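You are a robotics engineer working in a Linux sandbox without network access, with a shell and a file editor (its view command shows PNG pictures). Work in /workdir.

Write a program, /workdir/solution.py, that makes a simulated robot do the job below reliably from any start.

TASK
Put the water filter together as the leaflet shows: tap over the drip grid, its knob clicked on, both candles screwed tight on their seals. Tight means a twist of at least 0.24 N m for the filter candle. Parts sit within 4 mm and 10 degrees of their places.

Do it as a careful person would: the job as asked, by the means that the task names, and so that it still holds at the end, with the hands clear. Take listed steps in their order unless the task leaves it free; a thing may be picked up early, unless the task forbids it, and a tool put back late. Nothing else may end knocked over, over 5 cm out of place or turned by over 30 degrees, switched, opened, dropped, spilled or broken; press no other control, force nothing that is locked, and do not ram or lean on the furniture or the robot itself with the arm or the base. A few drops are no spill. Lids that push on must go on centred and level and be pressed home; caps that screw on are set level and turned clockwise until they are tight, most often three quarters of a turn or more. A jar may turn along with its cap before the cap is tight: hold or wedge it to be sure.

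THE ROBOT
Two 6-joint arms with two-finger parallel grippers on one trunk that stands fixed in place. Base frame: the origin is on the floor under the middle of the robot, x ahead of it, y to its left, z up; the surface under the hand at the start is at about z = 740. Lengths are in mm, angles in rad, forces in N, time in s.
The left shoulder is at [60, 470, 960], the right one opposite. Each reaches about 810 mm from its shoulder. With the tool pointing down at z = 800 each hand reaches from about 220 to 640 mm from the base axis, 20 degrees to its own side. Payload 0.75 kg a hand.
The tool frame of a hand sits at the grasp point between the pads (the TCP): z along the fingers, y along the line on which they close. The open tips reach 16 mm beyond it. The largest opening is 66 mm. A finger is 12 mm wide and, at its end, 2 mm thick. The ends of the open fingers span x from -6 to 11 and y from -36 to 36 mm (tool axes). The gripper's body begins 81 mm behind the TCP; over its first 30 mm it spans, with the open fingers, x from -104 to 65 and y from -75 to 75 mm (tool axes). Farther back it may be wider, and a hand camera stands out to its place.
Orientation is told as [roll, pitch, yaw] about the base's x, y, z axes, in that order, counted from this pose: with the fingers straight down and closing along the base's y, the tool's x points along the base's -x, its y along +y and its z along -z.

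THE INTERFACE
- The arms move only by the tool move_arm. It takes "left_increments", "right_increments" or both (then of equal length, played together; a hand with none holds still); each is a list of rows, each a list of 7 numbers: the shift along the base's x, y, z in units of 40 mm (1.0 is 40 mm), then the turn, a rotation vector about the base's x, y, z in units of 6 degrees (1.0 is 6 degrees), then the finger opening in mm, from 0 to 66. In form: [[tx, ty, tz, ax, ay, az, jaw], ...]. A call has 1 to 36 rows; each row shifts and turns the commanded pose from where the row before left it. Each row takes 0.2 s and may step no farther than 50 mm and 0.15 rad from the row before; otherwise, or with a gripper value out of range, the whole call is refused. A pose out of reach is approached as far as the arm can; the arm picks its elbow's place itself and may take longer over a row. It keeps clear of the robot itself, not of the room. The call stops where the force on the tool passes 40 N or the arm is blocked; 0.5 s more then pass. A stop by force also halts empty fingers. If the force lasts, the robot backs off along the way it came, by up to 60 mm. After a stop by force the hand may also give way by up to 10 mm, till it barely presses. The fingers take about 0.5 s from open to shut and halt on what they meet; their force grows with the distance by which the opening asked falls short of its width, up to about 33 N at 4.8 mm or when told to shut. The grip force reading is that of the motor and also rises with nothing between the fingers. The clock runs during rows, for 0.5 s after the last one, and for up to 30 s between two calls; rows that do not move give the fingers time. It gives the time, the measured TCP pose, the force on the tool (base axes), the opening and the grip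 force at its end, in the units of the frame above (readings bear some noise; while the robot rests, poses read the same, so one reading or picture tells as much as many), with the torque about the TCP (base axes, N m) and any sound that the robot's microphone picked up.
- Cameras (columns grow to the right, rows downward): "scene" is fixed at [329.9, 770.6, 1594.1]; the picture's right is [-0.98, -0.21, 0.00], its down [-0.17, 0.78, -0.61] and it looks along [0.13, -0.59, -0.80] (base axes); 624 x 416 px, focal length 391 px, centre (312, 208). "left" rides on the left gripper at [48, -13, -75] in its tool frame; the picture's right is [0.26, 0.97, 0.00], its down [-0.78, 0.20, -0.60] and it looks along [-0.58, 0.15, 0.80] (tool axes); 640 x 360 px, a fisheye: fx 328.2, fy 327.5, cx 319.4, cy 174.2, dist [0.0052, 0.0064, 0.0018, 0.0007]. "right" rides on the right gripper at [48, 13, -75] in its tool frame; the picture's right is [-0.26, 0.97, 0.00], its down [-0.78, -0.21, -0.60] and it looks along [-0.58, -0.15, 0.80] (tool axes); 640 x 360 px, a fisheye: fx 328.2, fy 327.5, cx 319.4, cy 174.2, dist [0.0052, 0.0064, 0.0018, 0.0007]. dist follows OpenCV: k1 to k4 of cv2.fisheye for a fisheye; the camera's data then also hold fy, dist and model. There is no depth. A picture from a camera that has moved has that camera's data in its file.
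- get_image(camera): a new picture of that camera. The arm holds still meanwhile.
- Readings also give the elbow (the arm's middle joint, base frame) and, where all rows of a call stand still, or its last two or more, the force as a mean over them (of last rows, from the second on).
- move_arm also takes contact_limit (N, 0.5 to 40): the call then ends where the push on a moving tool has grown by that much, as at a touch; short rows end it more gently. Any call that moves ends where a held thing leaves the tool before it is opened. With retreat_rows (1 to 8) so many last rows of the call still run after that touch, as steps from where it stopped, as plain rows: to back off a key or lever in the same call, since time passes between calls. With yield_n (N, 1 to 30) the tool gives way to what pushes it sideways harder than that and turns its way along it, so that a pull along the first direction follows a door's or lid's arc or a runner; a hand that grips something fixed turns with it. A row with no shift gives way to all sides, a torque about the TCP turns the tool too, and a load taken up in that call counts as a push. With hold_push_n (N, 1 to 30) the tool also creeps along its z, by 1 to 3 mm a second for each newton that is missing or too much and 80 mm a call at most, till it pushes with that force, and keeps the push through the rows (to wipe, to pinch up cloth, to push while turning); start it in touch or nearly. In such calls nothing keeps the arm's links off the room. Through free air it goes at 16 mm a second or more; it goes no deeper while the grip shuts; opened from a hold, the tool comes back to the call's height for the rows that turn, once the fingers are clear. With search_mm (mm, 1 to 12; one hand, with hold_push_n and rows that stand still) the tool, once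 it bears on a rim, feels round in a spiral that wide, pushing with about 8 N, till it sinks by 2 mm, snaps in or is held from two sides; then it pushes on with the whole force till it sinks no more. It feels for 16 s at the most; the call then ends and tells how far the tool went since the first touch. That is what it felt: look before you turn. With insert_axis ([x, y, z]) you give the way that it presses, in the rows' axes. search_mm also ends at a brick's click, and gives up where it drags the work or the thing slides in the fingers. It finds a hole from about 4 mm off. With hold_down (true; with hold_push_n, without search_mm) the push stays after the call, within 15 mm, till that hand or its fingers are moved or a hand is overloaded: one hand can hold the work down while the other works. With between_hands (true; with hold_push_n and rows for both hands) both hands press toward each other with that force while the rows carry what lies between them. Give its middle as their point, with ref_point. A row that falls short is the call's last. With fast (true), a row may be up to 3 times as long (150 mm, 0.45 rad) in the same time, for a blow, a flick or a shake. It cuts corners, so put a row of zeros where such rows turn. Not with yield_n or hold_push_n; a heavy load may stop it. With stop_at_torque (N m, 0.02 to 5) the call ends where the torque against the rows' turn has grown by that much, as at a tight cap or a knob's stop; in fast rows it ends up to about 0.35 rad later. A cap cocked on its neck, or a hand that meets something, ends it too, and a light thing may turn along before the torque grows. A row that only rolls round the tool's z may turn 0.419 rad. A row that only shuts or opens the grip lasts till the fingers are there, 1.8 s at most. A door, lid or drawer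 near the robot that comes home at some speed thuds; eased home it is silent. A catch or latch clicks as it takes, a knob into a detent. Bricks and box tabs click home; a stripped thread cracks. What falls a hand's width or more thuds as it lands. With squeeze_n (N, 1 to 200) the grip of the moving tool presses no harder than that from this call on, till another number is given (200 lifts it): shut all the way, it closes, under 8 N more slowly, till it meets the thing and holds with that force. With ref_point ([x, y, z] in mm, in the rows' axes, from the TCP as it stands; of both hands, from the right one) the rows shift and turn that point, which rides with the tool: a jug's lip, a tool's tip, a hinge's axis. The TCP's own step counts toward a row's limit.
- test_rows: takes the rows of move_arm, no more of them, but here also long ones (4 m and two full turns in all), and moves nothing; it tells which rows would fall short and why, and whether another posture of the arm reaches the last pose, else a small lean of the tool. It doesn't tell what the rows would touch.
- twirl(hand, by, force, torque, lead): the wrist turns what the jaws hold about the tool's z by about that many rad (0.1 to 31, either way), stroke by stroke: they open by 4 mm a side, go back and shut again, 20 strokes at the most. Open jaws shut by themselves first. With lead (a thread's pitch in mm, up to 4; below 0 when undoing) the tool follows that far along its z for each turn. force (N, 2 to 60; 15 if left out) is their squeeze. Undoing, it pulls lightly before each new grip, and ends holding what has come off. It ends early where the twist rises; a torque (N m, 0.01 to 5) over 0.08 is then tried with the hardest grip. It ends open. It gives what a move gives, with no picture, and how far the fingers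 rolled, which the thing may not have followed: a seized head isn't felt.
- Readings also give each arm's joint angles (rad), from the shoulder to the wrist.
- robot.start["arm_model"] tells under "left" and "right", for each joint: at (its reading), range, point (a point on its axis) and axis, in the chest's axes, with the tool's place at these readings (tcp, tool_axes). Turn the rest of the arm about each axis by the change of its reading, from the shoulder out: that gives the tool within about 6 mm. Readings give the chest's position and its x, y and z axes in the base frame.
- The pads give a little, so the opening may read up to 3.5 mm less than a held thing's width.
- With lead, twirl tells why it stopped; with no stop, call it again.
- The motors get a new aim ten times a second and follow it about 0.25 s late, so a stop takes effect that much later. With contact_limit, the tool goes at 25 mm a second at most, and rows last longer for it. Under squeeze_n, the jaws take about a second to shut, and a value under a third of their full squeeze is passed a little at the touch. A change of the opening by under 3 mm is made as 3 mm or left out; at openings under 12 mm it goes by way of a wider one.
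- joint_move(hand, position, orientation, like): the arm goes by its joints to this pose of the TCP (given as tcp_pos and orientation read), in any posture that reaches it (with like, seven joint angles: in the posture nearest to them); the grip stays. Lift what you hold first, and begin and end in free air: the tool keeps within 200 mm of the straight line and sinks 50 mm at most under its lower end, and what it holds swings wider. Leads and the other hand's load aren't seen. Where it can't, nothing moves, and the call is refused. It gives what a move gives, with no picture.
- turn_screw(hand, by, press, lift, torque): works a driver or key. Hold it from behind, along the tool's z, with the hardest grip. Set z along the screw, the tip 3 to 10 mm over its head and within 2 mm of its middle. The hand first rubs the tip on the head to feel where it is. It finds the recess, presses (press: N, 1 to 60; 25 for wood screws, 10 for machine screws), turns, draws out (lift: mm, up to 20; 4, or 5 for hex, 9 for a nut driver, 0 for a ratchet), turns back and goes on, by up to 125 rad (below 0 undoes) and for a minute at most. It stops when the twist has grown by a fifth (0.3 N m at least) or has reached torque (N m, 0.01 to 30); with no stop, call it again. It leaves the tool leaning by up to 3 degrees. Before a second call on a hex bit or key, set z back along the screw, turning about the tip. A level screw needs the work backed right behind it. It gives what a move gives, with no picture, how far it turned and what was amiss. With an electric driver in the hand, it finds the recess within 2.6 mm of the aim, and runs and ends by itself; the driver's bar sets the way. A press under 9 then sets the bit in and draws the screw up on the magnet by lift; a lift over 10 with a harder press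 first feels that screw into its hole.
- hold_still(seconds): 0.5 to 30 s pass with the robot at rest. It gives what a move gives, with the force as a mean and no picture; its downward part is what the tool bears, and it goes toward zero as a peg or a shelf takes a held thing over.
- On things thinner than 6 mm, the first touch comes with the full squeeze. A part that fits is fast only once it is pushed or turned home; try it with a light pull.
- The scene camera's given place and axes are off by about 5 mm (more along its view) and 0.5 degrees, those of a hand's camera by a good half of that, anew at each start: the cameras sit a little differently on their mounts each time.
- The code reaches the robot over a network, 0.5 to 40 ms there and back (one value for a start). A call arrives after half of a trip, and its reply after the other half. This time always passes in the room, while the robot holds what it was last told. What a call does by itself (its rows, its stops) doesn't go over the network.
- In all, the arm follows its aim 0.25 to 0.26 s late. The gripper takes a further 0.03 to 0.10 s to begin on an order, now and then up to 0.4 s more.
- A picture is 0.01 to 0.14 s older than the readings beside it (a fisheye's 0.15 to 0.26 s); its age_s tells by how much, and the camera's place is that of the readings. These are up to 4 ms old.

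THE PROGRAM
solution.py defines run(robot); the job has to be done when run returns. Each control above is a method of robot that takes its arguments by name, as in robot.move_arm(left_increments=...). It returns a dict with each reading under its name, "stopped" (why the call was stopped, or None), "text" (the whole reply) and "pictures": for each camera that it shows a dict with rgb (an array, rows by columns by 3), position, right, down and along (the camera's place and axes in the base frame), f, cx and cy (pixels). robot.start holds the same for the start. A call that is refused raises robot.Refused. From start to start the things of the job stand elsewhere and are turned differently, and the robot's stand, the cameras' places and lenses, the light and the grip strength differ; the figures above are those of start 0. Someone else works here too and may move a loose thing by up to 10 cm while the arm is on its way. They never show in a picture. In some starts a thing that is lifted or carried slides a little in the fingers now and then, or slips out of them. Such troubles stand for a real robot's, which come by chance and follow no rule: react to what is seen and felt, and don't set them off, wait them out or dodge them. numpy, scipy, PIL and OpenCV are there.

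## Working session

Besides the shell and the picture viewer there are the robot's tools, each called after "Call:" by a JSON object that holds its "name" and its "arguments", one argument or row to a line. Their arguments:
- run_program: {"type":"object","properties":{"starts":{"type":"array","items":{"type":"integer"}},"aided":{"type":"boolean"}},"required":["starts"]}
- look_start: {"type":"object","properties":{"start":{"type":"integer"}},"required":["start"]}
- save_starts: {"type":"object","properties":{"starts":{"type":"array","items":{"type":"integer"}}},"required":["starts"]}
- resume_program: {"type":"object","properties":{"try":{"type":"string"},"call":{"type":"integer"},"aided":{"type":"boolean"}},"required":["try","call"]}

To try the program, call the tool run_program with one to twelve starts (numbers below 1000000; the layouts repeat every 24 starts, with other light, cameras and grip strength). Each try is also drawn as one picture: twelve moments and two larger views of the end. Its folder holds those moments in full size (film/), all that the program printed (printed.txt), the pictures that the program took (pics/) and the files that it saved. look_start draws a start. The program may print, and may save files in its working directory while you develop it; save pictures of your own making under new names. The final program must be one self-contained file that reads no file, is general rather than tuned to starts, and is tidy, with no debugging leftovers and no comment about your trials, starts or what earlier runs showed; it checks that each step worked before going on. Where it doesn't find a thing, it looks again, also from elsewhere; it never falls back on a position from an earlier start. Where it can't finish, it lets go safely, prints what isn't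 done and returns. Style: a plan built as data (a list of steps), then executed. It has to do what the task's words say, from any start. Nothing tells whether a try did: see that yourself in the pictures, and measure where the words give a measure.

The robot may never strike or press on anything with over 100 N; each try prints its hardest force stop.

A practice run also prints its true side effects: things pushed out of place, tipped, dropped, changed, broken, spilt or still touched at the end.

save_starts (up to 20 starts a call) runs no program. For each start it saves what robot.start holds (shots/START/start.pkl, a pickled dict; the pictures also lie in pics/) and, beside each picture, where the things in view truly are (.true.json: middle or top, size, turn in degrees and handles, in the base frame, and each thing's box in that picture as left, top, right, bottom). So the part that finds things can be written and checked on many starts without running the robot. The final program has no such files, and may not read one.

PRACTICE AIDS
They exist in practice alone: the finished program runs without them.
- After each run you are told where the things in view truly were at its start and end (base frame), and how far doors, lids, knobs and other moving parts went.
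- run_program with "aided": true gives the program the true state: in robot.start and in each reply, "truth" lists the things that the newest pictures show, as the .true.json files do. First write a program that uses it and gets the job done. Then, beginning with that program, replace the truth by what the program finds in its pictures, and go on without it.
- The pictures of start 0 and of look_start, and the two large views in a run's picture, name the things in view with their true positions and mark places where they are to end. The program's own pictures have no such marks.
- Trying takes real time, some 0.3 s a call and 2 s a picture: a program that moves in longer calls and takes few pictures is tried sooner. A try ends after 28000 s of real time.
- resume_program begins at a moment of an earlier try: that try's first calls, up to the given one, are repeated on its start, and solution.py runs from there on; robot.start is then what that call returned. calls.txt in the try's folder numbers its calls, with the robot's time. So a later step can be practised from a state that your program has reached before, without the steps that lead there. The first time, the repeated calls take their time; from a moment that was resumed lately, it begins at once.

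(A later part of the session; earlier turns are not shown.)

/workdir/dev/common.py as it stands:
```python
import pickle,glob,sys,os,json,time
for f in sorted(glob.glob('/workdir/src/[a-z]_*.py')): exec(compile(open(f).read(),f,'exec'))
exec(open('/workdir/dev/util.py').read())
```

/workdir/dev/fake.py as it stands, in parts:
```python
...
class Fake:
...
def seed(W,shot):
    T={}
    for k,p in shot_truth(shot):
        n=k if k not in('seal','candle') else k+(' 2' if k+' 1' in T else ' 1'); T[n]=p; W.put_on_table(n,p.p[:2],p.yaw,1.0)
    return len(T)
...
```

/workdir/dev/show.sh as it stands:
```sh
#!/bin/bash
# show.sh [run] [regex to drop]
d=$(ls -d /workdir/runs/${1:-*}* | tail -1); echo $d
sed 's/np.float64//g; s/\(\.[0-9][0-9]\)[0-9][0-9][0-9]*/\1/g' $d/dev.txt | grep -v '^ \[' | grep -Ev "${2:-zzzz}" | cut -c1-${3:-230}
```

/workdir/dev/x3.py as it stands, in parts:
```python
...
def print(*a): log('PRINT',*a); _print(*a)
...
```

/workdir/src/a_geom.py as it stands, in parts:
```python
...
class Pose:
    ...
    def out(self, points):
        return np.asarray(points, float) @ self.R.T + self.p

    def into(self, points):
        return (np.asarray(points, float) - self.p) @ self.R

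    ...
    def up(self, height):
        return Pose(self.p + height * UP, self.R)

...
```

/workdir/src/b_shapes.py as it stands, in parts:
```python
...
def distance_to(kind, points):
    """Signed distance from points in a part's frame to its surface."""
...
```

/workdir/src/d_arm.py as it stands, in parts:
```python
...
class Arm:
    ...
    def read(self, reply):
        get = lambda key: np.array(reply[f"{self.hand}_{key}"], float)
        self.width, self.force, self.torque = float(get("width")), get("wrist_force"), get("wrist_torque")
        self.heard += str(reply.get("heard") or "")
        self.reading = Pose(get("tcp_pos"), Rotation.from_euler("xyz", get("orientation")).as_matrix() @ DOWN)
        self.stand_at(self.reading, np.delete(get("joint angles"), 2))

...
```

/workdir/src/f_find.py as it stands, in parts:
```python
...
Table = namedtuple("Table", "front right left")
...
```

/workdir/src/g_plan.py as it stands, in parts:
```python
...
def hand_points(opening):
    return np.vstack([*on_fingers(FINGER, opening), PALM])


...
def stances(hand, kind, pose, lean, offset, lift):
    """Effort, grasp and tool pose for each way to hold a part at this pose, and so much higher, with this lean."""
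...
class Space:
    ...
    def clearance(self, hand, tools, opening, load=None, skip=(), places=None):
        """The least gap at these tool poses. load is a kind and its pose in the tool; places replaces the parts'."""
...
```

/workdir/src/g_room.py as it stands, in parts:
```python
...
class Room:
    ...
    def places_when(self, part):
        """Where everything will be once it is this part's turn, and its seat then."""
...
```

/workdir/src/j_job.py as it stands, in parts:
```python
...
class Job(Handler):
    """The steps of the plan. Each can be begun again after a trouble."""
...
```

```bash
cd /workdir; dev/show.sh 021_start3 'TEXT' 200 | sed -n '230,400p'; head -5 runs/021_start3/calls.txt
```

```text
 810 #203   look49 right [ 0.2 -0.8 -0.7] [-1.  1. -1.] stand:136/0.46 m0.7 e-2.3,1.6,0.2; tap tank:111/0.43 m1.6 e-2.4,0.8,-0.1
 814 #204   mv r 4 [ 468 -127  940] err [ 1.  -0.8  1.7] [-1 -2 -1 -3  0  1] F [-1 -1 -2] w 21.9  
 817 #205   mv r 5 [ 468 -127  913] err [-0.4 -0.2  1.2] [-1 -3  1  2  1  1] F [0 1 1] w 21.9  
 824 #207   mv r 1 [ 468 -128  914] err [ 0.2 -0.3 -0.2] [  0   0   0  -3   0 -12] F [ 8  6 17] w 2.7 push 
 827 #208   mv l 1 [ 254 -155  872] err [-0.3  3.2 -1.8] [-1 -7 17  2  1 -1] F [-1  6 20] w 24.8 push 
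 827 #208 LEAVE knob
 835 #210   mv l 6 [ 253 -147  916] err [-0.6  0.5 -8.9] [  0   7  13   0 -11  -3] F [ 1 -5 -2] w 33.8  
 839 #212   mv r 7 [ 468 -128  961] err [ 1.4 -0.1 -2.8] [ 0 10 -8 -4  3  1] F [14 12  4] w 12.8  
 842 #213   look50 left [ 0.3  0.1 -0.1] [ 0. -0.  1.] stand:236/0.37 m0.6 e-2.7,1.2,0.2; tap tank:167/0.40 m0.9 e-1.6,0.6,-0.1; knob:80/0.68 m0.7 e-2.1,2.2,-0.2; grid:9/0.47 m1.0 e-2.9,-0.8,-0.1
 846 #214   look51 right [ 0.3 -0.4  0.2] [ 1. -1. -0.] stand:153/0.47 m0.2 e-2.6,1.4,0.3; tap tank:97/0.49 m0.5 e-1.9,0.9,-0.0; knob:10/0.29 m0.2 e-2.2,2.3,-0.0
 846 #214 === STATE 214 before step 5
 846 #214 STEP 5 set the stone cage in the tap tank clock 
 849 #215   look52 s [ 0.1  0.1 -0.1] [-0.  0. -0.] tap tank:94/0.42 m0.1 e-1.9,0.8,-0.0; stand:91/0.60 m0.1 e-2.5,1.3,0.3; knob:10/0.67 m0.1 e-2.1,2.3,-0.0; grid:7/0.83 m0.2 e-2.8,-0.5,-0.0
 849 #215 SEEK []
 849 #215 INSERT cage
 856 #216   mv l 30 [ 332  470 1010] err [0.8 0.7 4.5] [ -1  -5 -11  -2   8  -3] F [-10   1  -5] w 33.8  
 857 #217 PICK cage Grasp(hand='right', bearing=5.49, side=1, lean=0.26)
 861 #218   mv r 21 [331  79 848] err [-0.2 -0.1 -0.1] [ 1 -3  6 -3 -5  1] F [ 6 16  1] w 31.6  
 864 #219   look53 right [-0.9  0.1  0.9] [ 1.  1. -1.] cage:103/0.62 m1.5 e-3.3,0.7,-0.1; stand:60/0.59 m0.2 e-2.4,1.4,0.3
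 865 #220   mv r 4 [331  78 826] err [0.7 0.2 1.7] [-1 -2 -2  2  1 -2] F [ 6 16  2] w 31.6  
 867 #221   mv r 6 [331  77 797] err [0.7 0.1 1.2] [-1  0 -5  2  6 -7] F [0 0 0] w 31.6  
 872 #223   mv r 4 [332  79 822] err [-2.  -3.  -9.1] [ 0 10  9  3 -1  2] F [ 0  0 -4] w 12.9  
 875 #224   look54 right [-0.7  0.2 -0.1] [ 0. -0.  1.] cage*:125/0.72 m0.8 e-3.7,0.5,-1.5 t0.7/1; stand:33/0.39 m0.1 e-2.3,1.4,0.3
 885 #225   mv r 32 [ 385 -129  916] err [ 0.  -1.6 -2.3] [-2  2  5 -2 -2  2] F [-4 -5 -5] w 12.9  
 889 #226   look55 right [ 0.5  0.4 -0.2] [ 3. -1. -1.] cage*:153/0.64 m0.4 e-1.4,1.2,0.0; tap tank:140/0.39 m0.3 e-2.0,1.0,0.1; stand:138/0.55 m0.2 e-2.5,1.5,0.4
 892 #227   mv r 3 [ 384 -129  901] err [ 0.7  0.2 -0. ] [-1  1 -1  1 -1 -1] F [ 0 -1 -2] w 12.9  
 896 #228   look56 right [-0.5 -0.1 -1.1] [-2.  2.  1.] cage*:154/0.69 m0.0 e-2.4,1.7,-0.3; stand:148/0.55 m0.1 e-2.5,1.5,0.4; tap tank:96/0.43 m0.1 e-2.1,1.1,0.1
 896 #228 offered [ 0.2 26.8]
 896 #228 LOWER cage [[ 1.  0.  0.]
 901 #229   mv r 7 [ 384 -129  875] err [-0.7  0.5 -0.4] [ 2  0  2  0 -3 -1] F [2 2 5] w 12.9 push 
 901 #229 lowered [0.9 0.6]
 901 #229 LEAVE cage
 905 #231   mv r 10 [ 383 -127  956] err [-0.6 -0.3 -2.2] [ 1  0  7  0 -7  1] F [ 0 -2 -3] w 21.9  
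 908 #232   look57 right [0.2 0.1 0.3] [ 1. -1.  0.] stand:195/0.61 m0.5 e-2.4,1.0,0.4; tap tank:174/0.56 m0.2 e-2.3,1.2,0.1; cage:79/0.77 m1.4 e-1.8,1.4,-1.1 t1.6/0
 908 #232 FAULT cage 0.61 [ 0.8 -1. ] tilt 0.027 yaw 169.9
 908 #232    TRUE tap tank [357.0, -132.0, 861.0] -80.0 0 [802.0, 920.0]
 908 #232    TRUE stone cage [382.0, -127.0, 848.0] 72.0 0 [814.0, 882.0]
 908 #232 === STATE 232 before step 6
 908 #232 STEP 6 set the middle dish on the tap tank clock 
 912 #233   look58 s [-0.   0.   0.1] [ 0. -0. -0.] tap tank:90/0.47 m0.2 e-2.1,1.1,0.1; stand:65/0.55 m0.2 e-2.3,1.0,0.4; cage:29/0.76 m0.3 e-2.2,0.8,-0.1; knob:13/0.63 m0.5 e-2.1,2.0,0.1; grid:11/0.
 912 #233 SEEK []
 912 #233 INSERT dish
 917 #234   mv r 15 [ 330 -469 1011] err [0.  0.7 1.3] [ 1 -9  4  2 -7 -3] F [-2  0 -2] w 21.9  
 918 #235 PICK dish Grasp(hand='left', bearing=5.75, side=1, lean=0.52)
 922 #236   mv l 13 [497 399 814] err [0.8 0.6 0.9] [ -3  -1  -4   7   2 -10] F [ 3 -1 -1] w 24.8  
 926 #237   look59 left [-0.  -0.1 -0.5] [-1.  1. -0.] dish:275/0.57 m0.8 e-1.9,0.4,-0.2
 927 #238   mv l 4 [497 398 794] err [-2.7  0.2  0. ] [ 2 -6 10 -1 -2  6] F [-8  4 -1] w 24.8  
 928 #239   mv l 1 [497 398 794] err [-0.9  0.7  0.4] [ 1 -3  6 -7 -2  6] F [ 2 -1 -1] w 24.8  
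 930 #240   mv l 4 [497 398 773] err [-0.  -1.1 -0.6] [ 2  3 -3  1  2 -2] F [-6  3 -1] w 24.8  
 935 #242   mv l 4 [497 397 795] err [-0.3  0.3 -2.6] [ 0  7 -1 -1 -2  5] F [ 0  0 -4] w 7.7  
 938 #243   look60 left [-0.1 -0.  -0. ] [-0.  0. -0.] dish*:218/0.42 m1.3 e-2.8,0.7,-0.5 t1.0/0
 952 #245   mv l 42 [ 296 -127  971] err [ 0.1 -1.5 -1.4] [ 1  7 -8 -2  0  6] F [  9 -18   4] w 7.7  
 956 #246   look61 left [-0.3 -0.1 -0. ] [ 0.  0. -1.] dish*:217/0.42 m0.5 e-2.9,1.7,0.0 t0.5/1; tap tank:26/0.43 m0.0 e-2.1,1.1,0.1; stand:13/0.54 m0.1 e-2.3,1.0,0.4
 959 #247   mv l 3 [ 296 -127  955] err [ 0.5 -0.   2.4] [  0   2 -12  -6  11   2] F [ 4 -9  0] w 7.7  
 962 #248   look62 left [0.  0.  0.2] [-0.  0.  0.] dish*:216/0.41 m0.1 e-2.1,2.0,-0.5 t0.3/1; tap tank:34/0.37 m0.0 e-2.1,1.1,0.1; knob:16/0.78 m0.2 e-2.0,2.2,0.1; stand:12/0.40 m0.0 e-2.3,0.9,0.4
 965 #249   mv l 2 [ 296 -127  953] err [-0.2  0.6 -3.5] [ 1  2  6 -2 -4 10] F [ 5 -9 -1] w 7.7  
 967 #250   mv l 2 [ 296 -127  954] err [-0.7 -0.1 -2.3] [ 0  2  4  4 -3  1] F [ 10 -21   2] w 7.7  
 969 #251   mv l 1 [ 296 -127  954] err [-0.1 -0.6  2.5] [  0   1 -10   1   8   8] F [  5 -12   1] w 7.7  
 971 #252   mv l 1 [ 296 -127  953] err [-0.4  0.6 -3.8] [ 0  1 10  0 -7  1] F [-6 13 -8] w 7.7  
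 971 #252 offered [1.  7.9]
 971 #252 LOWER dish [[-0.87  0.5   0.  ]
 974 #253   mv l 3 [ 296 -127  942] err [-0.4 -0.7  0.7] [-1 -1  1 10 -4 -4] F [-6 11  1] w 7.7 push 
 985 #254   mv l 18 [ 296 -127  941] err [-1.   0.2  0.8] [ 2 -2  0 -3  2  4] F [ 12 -25   3] w 7.7 push 
 985 #254 lowered [0.8 0.8]
 985 #254 LEAVE dish
 988 #256   mv l 6 [ 296 -127  988] err [0.  0.9 3. ] [  0 -11  12  -3  -8  -6] F [-8 15 -7] w 14.6  
 991 #257   mv l 9 [ 309  -40 1063] err [ 2.6 -0.5 -0.7] [-4  4 -3  2 -4 -8] F [ 4 -7  2] w 66.0  
 995 #258   look63 left [0.3 0.4 0.2] [-0. -0.  2.] dish:370/0.62 m1.8 e-2.3,1.0,-1.1; stand:52/0.42 m0.4 e-1.9,1.0,0.4; tap tank:16/0.25 m0.5 e-1.6,2.0,0.1
 995 #258 FAULT dish 0.14 [ 0.6 -1.2] tilt 0.001 yaw 19.9
 995 #258    TRUE tap tank [357.0, -133.0, 861.0] -80.0 0 [802.0, 920.0]
 995 #258    TRUE middle dish [383.0, -128.0, 928.0] -52.0 0 [912.0, 944.0]
 995 #258 === STATE 258 before step 7
 995 #258 STEP 7 hang the cartridge in the dish clock 
 998 #259   look64 s [-0.   0.   0.1] [0. 0. 0.] dish:74/0.60 m0.1 e-2.4,0.9,-0.0; stand:74/0.60 m0.1 e-1.8,0.9,0.4; tap tank:25/0.55 m0.2 e-1.5,1.7,0.1; cage:14/0.61 m0.3 e-1.7,1.3,-0.1; knob:9/0.69 
 998 #259 SEEK []
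 998 #259 INSERT cartridge
 999 #259 PICK cartridge Grasp(hand='left', bearing=3.66, side=1, lean=0.65)
1004 #260   mv l 23 [572 528 826] err [ 0.7 -1.9 -0.7] [ 5  3 -5 -6  2 -2] F [ 0 -1 -2] w 66.0  
1007 #261   look65 left [-0.   0.2  0.1] [ 1. -0.  0.] cartridge:119/0.64 m2.9 e-0.5,0.1,0.0; candle tank:32/0.31 m0.0 e-2.5,1.2,0.0
1009 #262   mv l 4 [575 527 807] err [-1.  -0.9 -0.6] [ 1  0  3  1  1 -1] F [-5 -3 -2] w 66.0  
1010 #263   mv l 3 [575 527 793] err [2.1 0.1 3. ] [ 1 -2 -7 -1  4  1] F [ 4  2 -1] w 66.0  
1012 #264   mv l 1 [575 527 793] err [0.5 0.2 0.2] [ 0  1 -2 -1  1 -1] F [ 4  2 -2] w 66.0  
1016 #266   mv l 4 [575 527 816] err [-0.3  0.4 -1.8] [ 0  4 -2 -2  0  3] F [ 9  3 -3] w 52.0  
1019 #267   look66 left [ 0. -0.  0.] [-0. -0.  0.] cartridge*:140/0.56 m3.1 e-2.1,0.6,1.1 t0.9/1
1037 #269   mv l 51 [ 380 -129 1004] err [-0.1 -0.1 -7.5] [ 1  7  9 -2 -5  4] F [ 0  1 -6] w 52.0  
1040 #270   look67 left [-0.4 -0.5  1.5] [-4. -2. -2.] dish:149/0.57 m0.3 e-2.7,1.1,-0.1; cartridge*:140/0.57 m1.0 e-2.8,1.1,2.2
1043 #271   mv l 2 [ 381 -130  987] err [-0.3 -0.4  4.7] [  0   3 -20   3  15  -1] F [-8 18 -8] w 52.0  
1047 #272   look68 left [-0.1  0.3 -0.9] [2. 3. 1.] dish:150/0.36 m0.2 e-2.5,1.0,-0.1; cartridge*:141/0.57 m0.1 e-3.7,1.5,0.9 t0.2/1
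1049 #273   mv l 2 [ 381 -131  986] err [ 0.4 -0.3 -0. ] [ 0  1 -1 -2 -1  3] F [  6 -10   1] w 52.0  
1049 #273 offered [ 0.6 48. ]
1049 #273 LOWER cartridge [[ 1.  0.  0.]
1055 #274   mv l 10 [ 381 -131  947] err [-0.  -1.1  3.8] [  0   0 -10   3   4  -1] F [ 13 -27   1] w 52.0 push 
1055 #274 lowered [ 1.5 11.8]
1055 #274 LEAVE cartridge
1059 #276   mv l 6 [ 381 -133  997] err [-0.3 -1.3 -0.1] [ 0  4 -7  5  0 -3] F [ 11 -21   7] w 62.1  
1062 #277   look69 left [0.1 0.2 0. ] [1. 0. 0.] dish:223/0.55 m1.4 e-2.6,0.9,-0.2; cartridge:52/0.79 m1.7 e-2.5,0.9,-0.4
1062 #277 FAULT cartridge 0.27 [ 1.2 -0.2] tilt 0.009 yaw 170.0
1062 #277    TRUE middle dish [384.0, -129.0, 928.0] -52.0 0 [912.0, 944.0]
1062 #277    TRUE carbon cartridge [384.0, -130.0, 909.0] 108.0 0 [884.0, 935.0]
1062 #277 === STATE 277 before step 8
1062 #277 STEP 8 set the candle tank on the dish clock 
1066 #278   look70 s [-0.  -0.   0.1] [ 0. -0.  0.] stand:39/0.69 m0.0 e-1.5,0.6,0.4; dish:36/0.64 m0.1 e-2.6,1.0,-0.2; tap tank:19/0.51 m0.1 e-1.2,1.0,0.0; cage:14/0.50 m0.2 e-1.4,0.6,-0.2; cartridge
1066 #278 SEEK []
1066 #278 INSERT candle tank
1072 #279   mv l 23 [ 333  470 1010] err [-1.9 -2.1  2. ] [  7 -17   9   2  -6   3] F [ 7 -2  6] w 62.1  
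1072 #280 PICK candle tank Grasp(hand='right', bearing=2.87, side=-1, lean=0.26)
1076 #281   mv r 17 [ 578 -165  877] err [0.6 0.9 2.7] [ 1 -2 -4  0  0  1] F [1 2 0] w 21.9  
1080 #282   look71 right [ 0.1 -0.5 -0.5] [-1.  1. -0.] stand:103/0.41 m0.4 e-1.6,1.0,0.4
1082 #283   mv r 4 [ 578 -165  857] err [-0.4 -0.6  2.3] [ 0 -3 -3 -2  8  1] F [-21 -11  -3] w 21.9  
1084 #284   mv r 5 [ 578 -165  830] err [ 0.6 -0.3 -1.9] [ 0  4 -2 -2 -2  2] F [17  8  0] w 21.9  
1089 #286   mv r 4 [ 579 -165  851] err [ 0.7 -0.2 -6.6] [ 0 12 -1 -2 -8 -3] F [22 10 -4] w 2.4  
1093 #287   look72 right [ 0.2 -0.2 -0.1] [-0. -0. -0.] candle tank*:142/0.56 m3.0 e-1.5,0.5,0.4 t1.4/1; stand:88/0.47 m0.1 e-1.7,1.1,0.4
1101 #288   mv r 26 [ 296 -138 1051] err [ 0.2 -0.4 -1.7] [  2  -3   9  -7 -10   0] F [ 0  1 -5] w 2.4  
1105 #289   look73 right [ 0.2 -0.  -0.1] [ 0. -0. -0.] dish:217/0.55 m0.2 e-2.8,1.1,-0.2; candle tank*:123/0.34 m0.6 e-2.2,1.7,1.8; cartridge:50/0.38 m0.3 e-2.7,1.1,-0.1
1107 #290   mv r 3 [ 296 -137 1036] err [ 0.9 -1.6  1.3] [-5 -3 -1  2  4 -3] F [6 6 1] w 2.4  
1111 #291   look74 right [ 0.1 -0.1 -0.2] [-1.  0. -0.] dish:206/0.55 m0.1 e-2.8,1.1,-0.1; candle tank*:120/0.33 m0.3 e-2.0,1.4,1.5; cartridge:48/0.30 m0.1 e-2.8,1.1,-0.1
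1114 #292   mv r 1 [ 296 -137 1034] err [-1.   1.3  1.6] [ 3 -1 -3  1  1 -3] F [ 0  1 -3] w 2.4  
1115 #293   mv r 1 [ 296 -137 1034] err [-1.5 -0.9 -1.3] [ 1 -2  6  0  1  0] F [-2 -3 -8] w 2.6  
1117 #294   mv r 1 [ 297 -137 1035] err [ 0.6  0.5 -0.1] [-2  3 -3  3  0  2] F [ 2  0 -3] w 2.6  
1117 #294 offered [ 0.5 11.7]
1117 #294 LOWER candle tank [[-0.22 -0.97  0.  ]
1122 #295   mv r 4 [ 297 -137 1022] err [0.4 0.3 0.6] [-1 -2  1  1 -4  1] F [1 0 7] w 2.4 push 
1134 #296   mv r 18 [ 297 -137 1022] err [ 0.6 -1.1  0.5] [-4 -3  2  1  0  0] F [12 12  4] w 2.4 push 
1134 #296 lowered [1.3 0.6]
1134 #296 LEAVE candle tank
1139 #298   mv r 7 [ 297 -139 1069] err [0.3 0.8 1.4] [ 0  1 -6  3  2 -1] F [4 4 4] w 11.6  
1142 #299   mv r 10 [ 311 -184 1151] err [-0.4 -1.6  2. ] [-4 -2 -5  4  8  3] F [-1 -2 -2] w 65.6  
1145 #300   look75 right [ 0.  -0.4  0.4] [ 0. -1. -2.] candle tank:357/0.60 m1.2 e-1.6,0.8,0.0; dish:249/0.52 m1.1 e-2.9,1.2,-0.2; cartridge:52/0.24 m1.1 e-2.9,0.1,-0.1
1145 #300 FAULT candle tank 0.32 [ 1.5 -0.3] tilt 0.002 yaw -86.9
1145 #300    TRUE middle dish [383.0, -129.0, 928.0] -52.0 0 [912.0, 944.0]
1145 #300    TRUE candle tank [383.0, -129.0, 983.0] -77.0 0 [935.0, 1031.0]
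1145 #300 === STATE 300 before step 9
1145 #300 STEP 9 put a seal on the first stud clock 
1149 #301   look76 s [-0.1  0.   0. ] [ 0. -0. -0.] candle tank:110/0.59 m0.1 e-1.4,0.7,0.3; dish:79/0.60 m0.2 e-2.7,1.2,-0.2; stand:54/0.54 m0.5 e-1.6,1.0,0.4; tap tank:29/0.54 m0.6 e-1.5,1.1,0.0; ca
1149 #301 SEEK []
1149 #301 INSERT seal 1
1149 #301 PICK seal 1 Grasp(hand='right', bearing=4.97, side=1, lean=0)
1155 #302   mv r 28 [ 368 -483  790] err [ 0.1 -0.2  0.4] [ 0  1 -4 -2  8  3] F [ 2  0 -3] w 51.7  
1158 #303   look77 right [-0.3  0.6 -0.3] [0. 2. 1.] 
1160 #304   mv r 4 [ 369 -485  771] err [-0.8  0.1 -0.3] [0 1 0 0 3 2] F [-1  0 -3] w 51.7  
1162 #305   mv r 3 [ 369 -485  759] err [0.6 0.8 0.9] [ 2 -3 -1  3  2  3] F [ 6  0 -1] w 51.7  
1167 #307   mv r 4 [ 370 -484  782] err [ 0.4  2.  -0.8] [ 6  1  2  1 -8 -3] F [ 7  0 -2] w 31.3  
1170 #308   look78 right [-0.6 -0.1 -0.1] [ 0.  3. -0.] seal 1*:136/0.68 m1.7 e-1.0,0.9,-1.3
1187 #310   mv r 43 [ 373  -88 1019] err [ 0.   3.1 -4.5] [ 5 10 -2 -2 -7 -3] F [ 0  0 -2] w 31.3  
1190 #311   look79 right [ 0.2 -0.2 -0.4] [-1.  0. -1.] seal 1*:135/0.64 m1.1 e-2.2,2.3,-2.5; dish:131/0.46 m0.1 e-2.6,1.3,-0.1; candle tank:101/0.54 m0.5 e-1.9,0.9,0.4; cartridge:25/0.29 m0.1 e-2.6,0
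1193 #312   mv r 3 [ 372  -88 1005] err [ 0.3  0.6 -0.7] [-1  5 -7  4  4  0] F [-7 -7 -7] w 31.3  
1196 #313   look80 right [ 0.3 -0.2  0.1] [ 1. -1. -1.] seal 1*:135/0.66 m0.2 e-1.8,2.6,-3.0 t0.8/1; dish:124/0.49 m0.0 e-2.6,1.3,-0.1; candle tank:63/0.57 m0.2 e-2.0,1.0,0.4; cartridge:33/0.16 m0.2 e
1199 #314   mv r 1 [ 372  -88 1003] err [-0.1 -0.9  1.3] [-2 -4  2  2  1  0] F [-4 -6 -5] w 31.3  
1201 #315   mv r 1 [ 372  -88 1003] err [-0.7  0.5  1.1] [ 1 -4  3  3 -4  1] F [11 13  7] w 31.3  
1203 #316   mv r 1 [ 372  -88 1003] err [-0.7  0.1 -0.4] [ 1 -1  2  2 -1  2] F [-5 -5 -4] w 31.3  
1204 #317   mv r 1 [ 372  -88 1003] err [ 0.2  1.9 -1.3] [  2  -1   6   1 -14   3] F [12 14  7] w 31.3  
1204 #317 offered [ 2.  32.8]
1204 #317 LOWER seal 1 [[-0.5  -0.87  0.  ]
1211 #318   mv r 5 [372 -88 983] err [0.8 1.5 1.7] [ 2 -2 -3 -4 -6  3] F [ 5  4 12] w 32.6 push 
1211 #318 lowered [ 1.9 15.7]
1211 #318 LEAVE seal 1
1220 #320   mv r 10 [ 373  -85 1065] err [0.  1.9 0.4] [ 3  2 -5 -1 -3  2] F [13 17 11] w 41.7  
1223 #321   look81 right [ 0.  -0.2  0.4] [ 1. -1. -0.] dish:179/0.45 m0.9 e-2.6,1.2,-0.1; candle tank:143/0.49 m1.7 e-1.6,0.6,0.3; seal 1:95/0.56 m15.3 e-1.8,1.8,-4.5 t0.6/19; cartridge:12/0.24 m0.9 
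1223 #321 FAULT seal 1 1.96 [ 1.5 15. ] tilt 0.011 yaw -69.4
1223 #321    TRUE candle tank [382.0, -127.0, 983.0] -77.0 0 [935.0, 1031.0]
1223 #321    TRUE rubber seal [372.0, -86.0, 971.0] -152.0 19 [961.0, 981.0]
1223 #321 INSERT seal 1
1224 #321 PICK seal 1 Grasp(hand='right', bearing=0.0, side=1, lean=0.13)
1227 #322   mv r 6 [ 372  -87 1013] err [ 0.   1.1 -1.1] [ 2  1  1 -2 -6  0] F [6 6 2] w 51.7  
1230 #323   look82 right [ 0.2 -0.1 -0.3] [-0. -0. -0.] dish:169/0.46 m0.3 e-2.6,1.4,-0.1; seal 1:127/0.39 m1.8 e-2.1,2.6,-2.9 t1.3/19; candle tank:106/0.57 m0.5 e-1.8,1.1,0.4; cartridge:24/0.42 m0.4 
1232 #324   mv r 4 [371 -86 995] err [0.4 0.  4.7] [  0  -2 -13  -2  12   5] F [-4 -4 -2] w 51.7  
1234 #325   mv r 2 [372 -86 995] err [ 0.6  1.  -1.3] [ 1  7 -7 -1  3 -1] F [-5 -6 -6] w 51.7  
1241 #326   mv r 3 [372 -86 982] err [ 1.1 -1.6  4.5] [ -2 -13   6  -4  -6   3] F [ 1 -2  2] w 51.7  
1247 #327   mv r 2 [372 -85 983] err [ 1.2 -0.8  0.7] [-1 -2  2 -4 -3  1] F [4 2 2] w 51.7  
1251 #328   mv r 1 [372 -85 983] err [1.1 0.1 0.3] [-1  2 -5 -1  2  0] F [5 4 3] w 51.7  
1259 #330   mv r 4 [ 372  -85 1006] err [-2.  -0.  -5.2] [ 2  3 13  4 -6  2] F [5 4 1] w 34.0  
1 1.8 s joint_move
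2 3.5 s joint_move
3 3.6 s get_image
4 8.7 s move_arm
5 8.8 s get_image
```

```bash
cd /workdir; dev/show.sh 021_start3 'zzz' 220 | sed -n '150,240p'
```

```text
 577 #140   mv l 29 [ 301 -192  821] err [ 5.8  2.2 -0.3] [-9  1 -1  1  2 -6] F [  6 -10   2] w 4.9  
 582 #142   mv l 6 [ 306 -190  867] err [ -1.7   1.8 -16.2] [  0  18  12   5 -11   0] F [  7 -27  -1] w 15.0  
 586 #143   look35 left [-0.3  0.3  1.6] [-2.  0.  3.] stand:138/0.55 m2.1 e-1.3,-0.3,-0.0
 589 #143 === STATE 143 before step 3
 589 #143 STEP 3 set the tap tank on the stand, its tap over the grid clock 
 594 #144   look36 s [0.4 0.1 0.1] [-0.  1. -0.] stand:71/0.65 m0.3 e-1.5,-0.1,-0.0; grid:6/0.82 m0.4 e-0.3,-0.3,-0.2
 594 #144 SEEK []
 594 #144 INSERT tap tank
 594 #144 PICK tap tank Grasp(hand='left', bearing=2.87, side=1, lean=0.52)
 604 #146   mv l 35 [602 375 896] err [ 0.4  0.6 -1.5] [ 0  2 -1 -4 -3  1] F [-21   0  -4] w 20.9  
 608 #147   look37 left [-0.2 -0.4 -1.5] [-3.  6.  1.] tap tank:177/0.42 m1.3 e-2.1,0.9,0.1; stand:46/0.66 m0.6 e-2.0,0.2,0.0; candle 1:22/0.26 m0.0 e-1.9,0.8,0.0
 611 #148   mv l 4 [604 374 877] err [ 1.   0.5 -0.4] [ -1   8 -14  -1   8   5] F [-20   0  -3] w 20.9  
 614 #149   mv l 5 [604 374 850] err [-1.3  0.7 -1.1] [ -1  -7  17  -1 -11  -7] F [10  0  0] w 20.9  
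 615 #150   mv l 1 [603 374 851] err [-1.7  0.9 -1.2] [-1 -2  8 -2  0  1] F [ 0 -1 -1] w 20.9  
 617 #151   mv l 1 [603 374 851] err [0.6 0.1 0.1] [-1  2 -4  1  1  1] F [ 7  0 -1] w 20.9  
 622 #153   mv l 4 [604 375 873] err [-0.1 -0.4 -6.5] [ 0 15 -5  4  0 -3] F [29  1 -5] w 3.2  
 626 #154   look38 left [ 0.2 -0.   0.4] [-2. -1.  0.] tap tank*:166/0.52 m4.3 e-1.7,0.4,0.0 t0.9/1
 645 #156   mv l 37 [ 295 -126  945] err [-1.2 -1.5  2.5] [ 3 -3 -2 -1 -4 -4] F [  8 -20   2] w 3.2  
 649 #157   look39 left [-0.6 -0.5  0.9] [-3. -1. -1.] tap tank*:178/0.55 m0.9 e-1.7,-0.7,-0.3 t0.8/1; stand:97/0.31 m0.1 e-2.0,0.2,0.0
 653 #158   mv l 4 [ 295 -125  930] err [1.3 1.2 3.2] [-3 -8  5  3  0 -1] F [ 0  0 -3] w 3.2  
 657 #159   look40 left [0.9 0.2 0.7] [-2. -2.  1.] tap tank*:179/0.55 m0.4 e-1.1,-0.9,0.4; stand:137/0.32 m0.0 e-2.0,0.2,0.0
 660 #160   mv l 2 [ 295 -125  927] err [ 0.6 -0.4  2. ] [ 1 -3  0 -4 -3  4] F [-2  5 -6] w 3.2  
 662 #161   mv l 1 [ 295 -126  927] err [-0.4 -0.1  2.5] [ 0  0 -9  0 11 -3] F [-4  9 -6] w 3.2  
 665 #162   mv l 1 [ 295 -125  927] err [ 0.6 -0.4  1.8] [ 0 -1 -5 -4  2  8] F [-4  9 -7] w 3.2  
 667 #163   mv l 1 [ 295 -125  927] err [ 0.7 -0.9  1.1] [ 1  0 -2 -3 -4  1] F [-8 17 -8] w 3.2  
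 667 #163 offered [ 1.9 15.6]
 667 #163 LOWER tap tank [[-0.99  0.17  0.  ]
 672 #164   mv l 4 [ 295 -125  913] err [-0.6 -0.5  0.4] [-1 -3  7  8 -9 -5] F [ 3 -8 11] w 3.1 push 
 679 #165   mv l 18 [ 294 -125  913] err [ 0.2 -1.6  0.3] [  0   6 -11   4   4  -6] F [  9 -16  -3] w 3.1 push 
 679 #165 lowered [2.4 0.3]
 679 #165 LEAVE tap tank
 683 #167   mv l 6 [ 294 -127  959] err [-1.   0.4 -6.7] [ 0  8  5  5 -1 -7] F [  4 -10   0] w 11.1  
 687 #168   mv l 8 [ 308  -44 1011] err [ 0.7 -0.  -4.8] [-3 10 -3  7  4 -3] F [-3  8 -6] w 66.0  
 690 #169   look41 left [ 0.5 -0.4  0.5] [-3. -2.  1.] tap tank:378/0.57 m2.3 e-1.2,1.2,0.2; stand:231/0.47 m0.9 e-1.8,1.1,0.1
 690 #169 FAULT tap tank 0.20 [0.9 0.3] tilt 0.003 yaw -0.0
 690 #169    TRUE filter stand [349.0, -134.0, 776.0] -81.0 0 [740.0, 812.0]
 690 #169    TRUE tap tank [356.0, -134.0, 861.0] -80.0 0 [802.0, 920.0]
 690 #169 === STATE 169 before step 4
 690 #169 STEP 4 click the knob on the tap clock 
 694 #170   look42 s [-0.3 -0.1 -0.4] [ 0. -1. -0.] tap tank:90/0.49 m0.5 e-1.3,0.7,-0.1; stand:86/0.62 m0.2 e-1.9,1.0,0.1
 694 #170 SEEK []
 694 #170 INSERT knob
 694 #170 PICK knob Grasp(hand='left', bearing=2.61, side=1, lean=0.39)
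 698 #171   mv l 14 [361 222 796] err [-2.3 -0.8  1.2] [ 6 -5  2 -7  3  7] F [-10   4   0] w 44.0  
 701 #172   look43 left [-0.  -0.6  0. ] [-1. -2.  0.] stand:116/0.56 m0.1 e-2.0,0.9,0.1; knob:84/0.72 m1.4 e-1.4,1.9,-0.1; candle tank:19/0.34 m0.0 e-2.4,1.2,-0.0; grid:13/0.71 m0.9 e-0.8,0.6,-0.1; tap tank:11/0.25 m0.1
 703 #173   mv l 4 [363 223 776] err [-0.5  0.9 -2.2] [-3  7 -2  2  4  0] F [ 5 -4 -3] w 44.0  
 705 #174   mv l 1 [363 223 776] err [-1.4 -0.4  0.5] [ 3 -3  2 -2  1  4] F [ 4 -2 -3] w 44.0  
 706 #175   mv l 4 [363 224 758] err [ 1.1  0.6 -1.1] [-2  3 -2  0 -3  2] F [ 7 -2 -4] w 44.0  
 707 #176   mv l 1 [363 223 759] err [0.4 0.1 0.4] [-1 -1  1  2 -1  0] F [-3  0 -2] w 44.0  
 711 #178   mv l 4 [363 224 781] err [-1.9  1.5 -0.4] [ 0 -1  5 -3  3 -6] F [ 0 -1 -2] w 24.8  
 715 #179   look44 left [-0.4 -0.3 -0.2] [ 1.  1. -1.] stand:73/0.62 m0.1 e-2.1,0.9,0.1; knob*:61/0.69 m1.9 e-0.1,2.8,0.6 t0.9/0; grid:11/0.75 m0.4 e-1.1,0.8,-0.2; tap tank:7/0.28 m0.0 e-1.4,0.7,-0.1
 731 #181   mv l 39 [ 255 -154  900] err [-0.2 -1.   3.1] [-2 -1 -8 10  3 -4] F [  3 -14   3] w 24.8  
 735 #182   look45 left [ 1.  -0.1  0.8] [-2. -2.  1.] stand:211/0.41 m0.1 e-2.2,0.9,0.1; tap tank:165/0.54 m0.3 e-1.2,0.9,-0.2; knob*:61/0.68 m0.9 e-3.0,3.4,2.1 t0.8/1
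 738 #183   mv l 4 [ 254 -156  884] err [-2.  -0.2 -1.6] [  2  -5  15   5 -12  -4] F [  3 -12   2] w 24.8  
 741 #184   look46 left [-0.5  0.  -0.9] [ 2.  1. -1.] stand:215/0.37 m0.0 e-2.2,0.9,0.1; tap tank:132/0.44 m0.1 e-1.2,1.0,-0.2; knob*:61/0.65 m0.1 e-3.0,4.2,0.8 t0.3/1; grid:20/0.51 m0.3 e-1.5,0.9,-0.2
 744 #185   mv l 1 [ 255 -155  884] err [-1.2  0.2  0.7] [ 2 -5  8 -2 -3  4] F [ 1 -5  0] w 24.8  
 745 #186   mv l 1 [ 255 -155  884] err [ 0.2  0.5 -1. ] [ 1  3 -4 -3  5  0] F [-5 22 -6] w 24.8  
 747 #187   mv l 1 [ 255 -156  884] err [-0.6 -0.   0.1] [ 0  3 -7  2  6  2] F [ 1 -5  0] w 24.8  
 749 #188   mv l 1 [ 255 -156  884] err [ 0.  -1.  -0.5] [ 0  3 -3  2 -3  0] F [-2 -1 -1] w 24.8  
 749 #188 offered [ 1.1 13.5]
 749 #188 LOWER knob [[ 0.5  -0.87  0.  ]
 752 #189   mv l 4 [ 255 -156  870] err [-2.7 -2.8  8. ] [  5 -13   4  -1  -8  -4] F [  3 -25  16] w 24.8 push 
 760 #190   mv l 18 [ 255 -155  869] err [ 0.9 -2.7 10.5] [ -1  -6 -19   4   8  -7] F [  8 -30   6] w 24.8 push 
 760 #190 lowered [ 2.9 10. ]
 762 #191   mv l 3 [ 256 -158  895] err [ 1.7 -1.6  4.5] [ -3   4 -21   3   8  -8] F [ 1 -6  2] w 24.8  
 765 #192   mv l 3 [ 254 -153  899] err [2.6 0.  2.9] [-3  0 -9 -1  4  0] F [ 2 -5  2] w 24.8  
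 768 #193   look47 left [ 0.  -0.1  0. ] [-0. -0. -0.] stand:214/0.38 m0.3 e-2.3,0.7,0.1; tap tank:168/0.60 m0.6 e-1.2,1.4,-0.2; knob*:61/0.69 m0.2 e-3.6,2.7,0.8 t0.3/2
 772 #194   mv l 4 [ 255 -157  885] err [-0.6  1.3 -4.2] [ 0 -2 17  0 -8 -5] F [  6 -22   2] w 24.8  
 775 #195   look48 left [-0.  -0.5  1.3] [-5. -1. -1.] stand:215/0.39 m0.2 e-2.4,0.9,0.2; tap tank:136/0.46 m0.2 e-1.3,1.6,-0.2; knob*:60/0.66 m0.0 e-4.0,2.5,2.4 t0.0/2; grid:18/0.31 m0.5 e-2.7,0.4,-0.1
 778 #196   mv l 1 [ 255 -156  882] err [-1.2  2.  -3.9] [ 0 -6 22  4 -8 -4] F [  3 -15   1] w 24.8  
 781 #197   mv l 2 [ 255 -156  882] err [-0.7  3.3 -8.9] [-1  9  8  1  6  1] F [  8 -29   0] w 24.8  
 784 #198   mv l 3 [ 255 -156  883] err [ 0.7 -0.4  1.7] [ 0  0 -5 -2  2  1] F [  5 -18   3] w 24.8  
 786 #199   mv l 1 [ 255 -156  882] err [ 0.1  0.6 -1. ] [ 0  0  2 -1  0  2] F [  4 -15   1] w 24.8  
 786 #199 offered [ 0.7 13. ]
 786 #199 LOWER knob [[ 0.5  -0.87  0.  ]
 789 #200   mv l 4 [ 255 -156  868] err [-1.1 -0.6  2. ] [ 2 -2 -3  0  2  0] F [-5 14  5] w 24.8 push 
 797 #201   mv l 18 [ 255 -156  868] err [-1.2  1.5  3.8] [  1 -19  25  -1  -9  -2] F [  8 -32   3] w 24.8 push 
 797 #201 lowered [1.8 3.6]
 797 #201 STEADY tap tank right 0.18
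 807 #202   mv r 15 [ 469 -130  960] err [0.4 1.2 2.9] [  2   3 -14  -2   8   3] F [13 11  6] w 21.9  
 810 #203   look49 right [ 0.2 -0.8 -0.7] [-1.  1. -1.] stand:136/0.46 m0.7 e-2.3,1.6,0.2; tap tank:111/0.43 m1.6 e-2.4,0.8,-0.1
 814 #204   mv r 4 [ 468 -127  940] err [ 1.  -0.8  1.7] [-1 -2 -1 -3  0  1] F [-1 -1 -2] w 21.9  
 817 #205   mv r 5 [ 468 -127  913] err [-0.4 -0.2  1.2] [-1 -3  1  2  1  1] F [0 1 1] w 21.9  
 824 #207   mv r 1 [ 468 -128  914] err [ 0.2 -0.3 -0.2] [  0   0   0  -3   0 -12] F [ 8  6 17] w 2.7 push 
 827 #208    TEXT move_arm heard: snap
 827 #208   mv l 1 [ 254 -155  872] err [-0.3  3.2 -1.8] [-1 -7 17  2  1 -1] F [-1  6 20] w 24.8 push 
 827 #208 LEAVE knob
 835 #210   mv l 6 [ 253 -147  916] err [-0.6  0.5 -8.9] [  0   7  13   0 -11  -3] F [ 1 -5 -2] w 33.8  
 839 #212   mv r 7 [ 468 -128  961] err [ 1.4 -0.1 -2.8] [ 0 10 -8 -4  3  1] F [14 12  4] w 12.8  
 842 #213   look50 left [ 0.3  0.1 -0.1] [ 0. -0.  1.] stand:236/0.37 m0.6 e-2.7,1.2,0.2; tap tank:167/0.40 m0.9 e-1.6,0.6,-0.1; knob:80/0.68 m0.7 e-2.1,2.2,-0.2; grid:9/0.47 m1.0 e-2.9,-0.8,-0.1
 846 #214   look51 right [ 0.3 -0.4  0.2] [ 1. -1. -0.] stand:153/0.47 m0.2 e-2.6,1.4,0.3; tap tank:97/0.49 m0.5 e-1.9,0.9,-0.0; knob:10/0.29 m0.2 e-2.2,2.3,-0.0
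```

```bash
cd /workdir; cat > dev/t8.py <<'E'
exec(open('/workdir/dev/fake.py').read())
r=Fake(0); s=Job(r); r.job=s; W=s.world; seed(W,0); s.room.table=Table(285,-548,750)
for part in ('seal 1','seal 2'):
  places,target=s.room.places_when(part)
  print(target.p, places['candle tank'].p)
  for drop in (1,):
    for lean in (0,0.13):
        for c,g,t in stances('right','seal',target.up(drop),lean,0,30):
            hp=hand_points(39); d=distance_to('candle tank',places['candle tank'].into(t.out(hp))); i=d.argmin()
            print(part,lean,round(g.bearing,2),round(c,1),round(s.space.clearance('right',[t],39,skip=[part],places=places),1),hp[i],round(d[i],1))
E
OMP_NUM_THREADS=1 python3 dev/t8.py
```

```text
[378.76 -90.21 947.  ] [ 375.   -132.04  935.3 ]
seal 1 0 0.0 0.1 3.7 [ -1.3 -19.5  16. ] 3.7
seal 1 0 0.26 0.2 3.7 [ -1.3 -19.5  16. ] 3.7
seal 1 0 0.52 0.3 2.7 [-28.  -26.5 -57. ] 2.7
seal 1 0 0.79 0.4 1.1 [ 15.5 -50.5 -50. ] 1.1
seal 1 0 1.05 0.5 0.7 [ 15.5 -50.5 -50. ] 0.7
seal 1 0 1.31 0.7 -1.1 [ 19.3 -45.  -38. ] -1.1
seal 1 0 1.57 0.9 -0.1 [ 17.48 -41.13 -29.  ] -0.1
seal 1 0 1.83 1.1 -0.8 [ 26.  -37.5 -50. ] -0.8
seal 1 0 2.09 1.4 -1.2 [ 26.  -37.5 -50. ] -1.2
seal 1 0 2.88 1.3 3.7 [ -1.3 -19.5  16. ] 3.7
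seal 1 0 3.14 1.0 3.7 [ -1.3 -19.5  16. ] 3.7
seal 1 0 3.4 0.8 1.5 [ 15.5  50.5 -50. ] 1.5
seal 1 0 3.67 0.6 -1.0 [ 19.3  45.  -38. ] -1.0
seal 1 0 3.93 0.5 -1.1 [ 26.   37.5 -50. ] -1.1
seal 1 0 4.19 0.3 -1.1 [ 26.   37.5 -50. ] -1.1
seal 1 0 4.45 0.2 -0.4 [ 17.48  41.13 -29.  ] -0.4
seal 1 0 4.71 0.1 -0.2 [ 19.3  45.  -38. ] -0.2
seal 1 0 4.97 0.1 0.5 [ 19.3  45.  -38. ] 0.5
seal 1 0 5.24 0.0 -0.6 [ 15.5  50.5 -50. ] -0.6
seal 1 0 5.5 0.0 2.6 [-28.   26.5 -57. ] 2.6
seal 1 0 5.76 0.0 3.4 [-28.   26.5 -57. ] 3.4
seal 1 0 6.02 0.0 3.7 [ -1.3 -19.5  16. ] 3.7
seal 1 0.13 0.0 0.1 3.0 [  8.4 -21.8  16. ] 3.0
seal 1 0.13 0.26 0.2 3.0 [  8.4 -21.8  16. ] 3.0
seal 1 0.13 0.52 0.3 3.0 [  8.4 -21.8  16. ] 3.0
seal 1 0.13 0.79 0.4 2.1 [ 15.5 -50.5 -50. ] 2.1
seal 1 0.13 1.05 0.6 0.7 [ 15.5 -50.5 -50. ] 0.7
seal 1 0.13 1.31 0.7 -1.0 [ 60. -22. -70.] -1.0
seal 1 0.13 1.57 0.9 -1.4 [ 17.48 -41.13 -29.  ] -1.4
seal 1 0.13 1.83 1.1 -0.3 [ 17.48 -41.13 -29.  ] -0.3
seal 1 0.13 2.09 1.4 -0.4 [ 17.48 -41.13 -29.  ] -0.4
seal 1 0.13 2.88 1.3 -0.4 [ 26.  -37.5 -50. ] -0.4
seal 1 0.13 3.14 1.1 0.9 [ 26.   37.5 -50. ] 0.9
seal 1 0.13 3.4 0.9 -1.4 [ 19.3  45.  -38. ] -1.4
seal 1 0.13 3.67 0.7 -0.1 [ 17.48  41.13 -29.  ] -0.1
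seal 1 0.13 3.93 0.5 -0.8 [ 17.48  41.13 -29.  ] -0.8
seal 1 0.13 4.19 0.4 -1.2 [ 60. -22. -70.] -1.2
seal 1 0.13 4.45 0.3 -1.0 [ 17.48  41.13 -29.  ] -1.0
seal 1 0.13 4.71 0.2 0.4 [ 17.48  41.13 -29.  ] 0.4
seal 1 0.13 4.97 0.1 0.1 [ 19.3  45.  -38. ] 0.1
seal 1 0.13 5.24 0.0 0.1 [ 15.5  50.5 -50. ] 0.1
seal 1 0.13 5.5 0.0 3.0 [  8.4 -21.8  16. ] 3.0
seal 1 0.13 5.76 0.0 3.0 [  8.4 -21.8  16. ] 3.0
seal 1 0.13 6.02 0.0 3.0 [  8.4 -21.8  16. ] 3.0
[ 371.24 -173.87  947.  ] [ 375.   -132.04  935.3 ]
seal 2 0 0.0 0.1 3.7 [ -1.3 -19.5  16. ] 3.7
seal 2 0 0.26 0.2 1.5 [ 15.5  50.5 -50. ] 1.5
seal 2 0 0.52 0.3 -1.0 [ 19.3  45.  -38. ] -1.0
seal 2 0 0.79 0.4 -1.1 [ 26.   37.5 -50. ] -1.1
seal 2 0 1.05 0.6 -1.1 [ 26.   37.5 -50. ] -1.1
seal 2 0 1.31 0.8 -0.4 [ 17.48  41.13 -29.  ] -0.4
seal 2 0 1.57 1.0 -0.2 [ 19.3  45.  -38. ] -0.2
seal 2 0 1.83 1.2 0.5 [ 19.3  45.  -38. ] 0.5
seal 2 0 2.09 1.5 -0.6 [ 15.5  50.5 -50. ] -0.6
seal 2 0 2.62 1.4 3.4 [-28.   26.5 -57. ] 3.4
seal 2 0 2.88 1.2 3.7 [ -1.3 -19.5  16. ] 3.7
seal 2 0 3.14 0.9 3.7 [ -1.3 -19.5  16. ] 3.7
seal 2 0 3.4 0.7 3.7 [ -1.3 -19.5  16. ] 3.7
seal 2 0 3.67 0.6 2.7 [-28.  -26.5 -57. ] 2.7
seal 2 0 3.93 0.4 1.1 [ 15.5 -50.5 -50. ] 1.1
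seal 2 0 4.19 0.3 0.7 [ 15.5 -50.5 -50. ] 0.7
seal 2 0 4.45 0.2 -1.1 [ 19.3 -45.  -38. ] -1.1
seal 2 0 4.71 0.1 -0.1 [ 17.48 -41.13 -29.  ] -0.1
seal 2 0 4.97 0.0 -0.8 [ 26.  -37.5 -50. ] -0.8
seal 2 0 5.24 0.0 -1.2 [ 26.  -37.5 -50. ] -1.2
seal 2 0 5.5 0.0 -1.0 [ 19.3 -45.  -38. ] -1.0
seal 2 0 5.76 0.0 -0.2 [ 15.5 -50.5 -50. ] -0.2
seal 2 0 6.02 0.1 3.7 [ -1.3 -19.5  16. ] 3.7
seal 2 0.13 0.0 0.1 0.9 [ 26.   37.5 -50. ] 0.9
seal 2 0.13 0.26 0.2 -1.4 [ 19.3  45.  -38. ] -1.4
seal 2 0.13 0.52 0.4 -0.1 [ 17.48  41.13 -29.  ] -0.1
seal 2 0.13 0.79 0.5 -0.8 [ 17.48  41.13 -29.  ] -0.8
seal 2 0.13 1.05 0.7 -1.2 [ 60. -22. -70.] -1.2
seal 2 0.13 1.31 0.8 -1.0 [ 17.48  41.13 -29.  ] -1.0
seal 2 0.13 1.57 1.0 0.4 [ 17.48  41.13 -29.  ] 0.4
seal 2 0.13 1.83 1.2 0.1 [ 19.3  45.  -38. ] 0.1
seal 2 0.13 2.09 1.5 0.1 [ 15.5  50.5 -50. ] 0.1
seal 2 0.13 2.62 1.4 3.0 [  8.4 -21.8  16. ] 3.0
seal 2 0.13 2.88 1.2 3.0 [  8.4 -21.8  16. ] 3.0
seal 2 0.13 3.14 1.0 3.0 [  8.4 -21.8  16. ] 3.0
seal 2 0.13 3.4 0.8 3.0 [  8.4 -21.8  16. ] 3.0
seal 2 0.13 3.67 0.6 3.0 [  8.4 -21.8  16. ] 3.0
seal 2 0.13 3.93 0.5 2.1 [ 15.5 -50.5 -50. ] 2.1
seal 2 0.13 4.19 0.3 0.7 [ 15.5 -50.5 -50. ] 0.7
seal 2 0.13 4.45 0.2 -1.0 [ 60. -22. -70.] -1.0
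seal 2 0.13 4.71 0.1 -1.4 [ 17.48 -41.13 -29.  ] -1.4
seal 2 0.13 4.97 0.1 -0.3 [ 17.48 -41.13 -29.  ] -0.3
seal 2 0.13 5.24 0.0 -0.4 [ 17.48 -41.13 -29.  ] -0.4
seal 2 0.13 5.5 0.0 -0.9 [ 17.48 -41.13 -29.  ] -0.9
seal 2 0.13 5.76 0.0 -0.3 [ 19.3 -45.  -38. ] -0.3
seal 2 0.13 6.02 0.1 -0.4 [ 26.  -37.5 -50. ] -0.4
```

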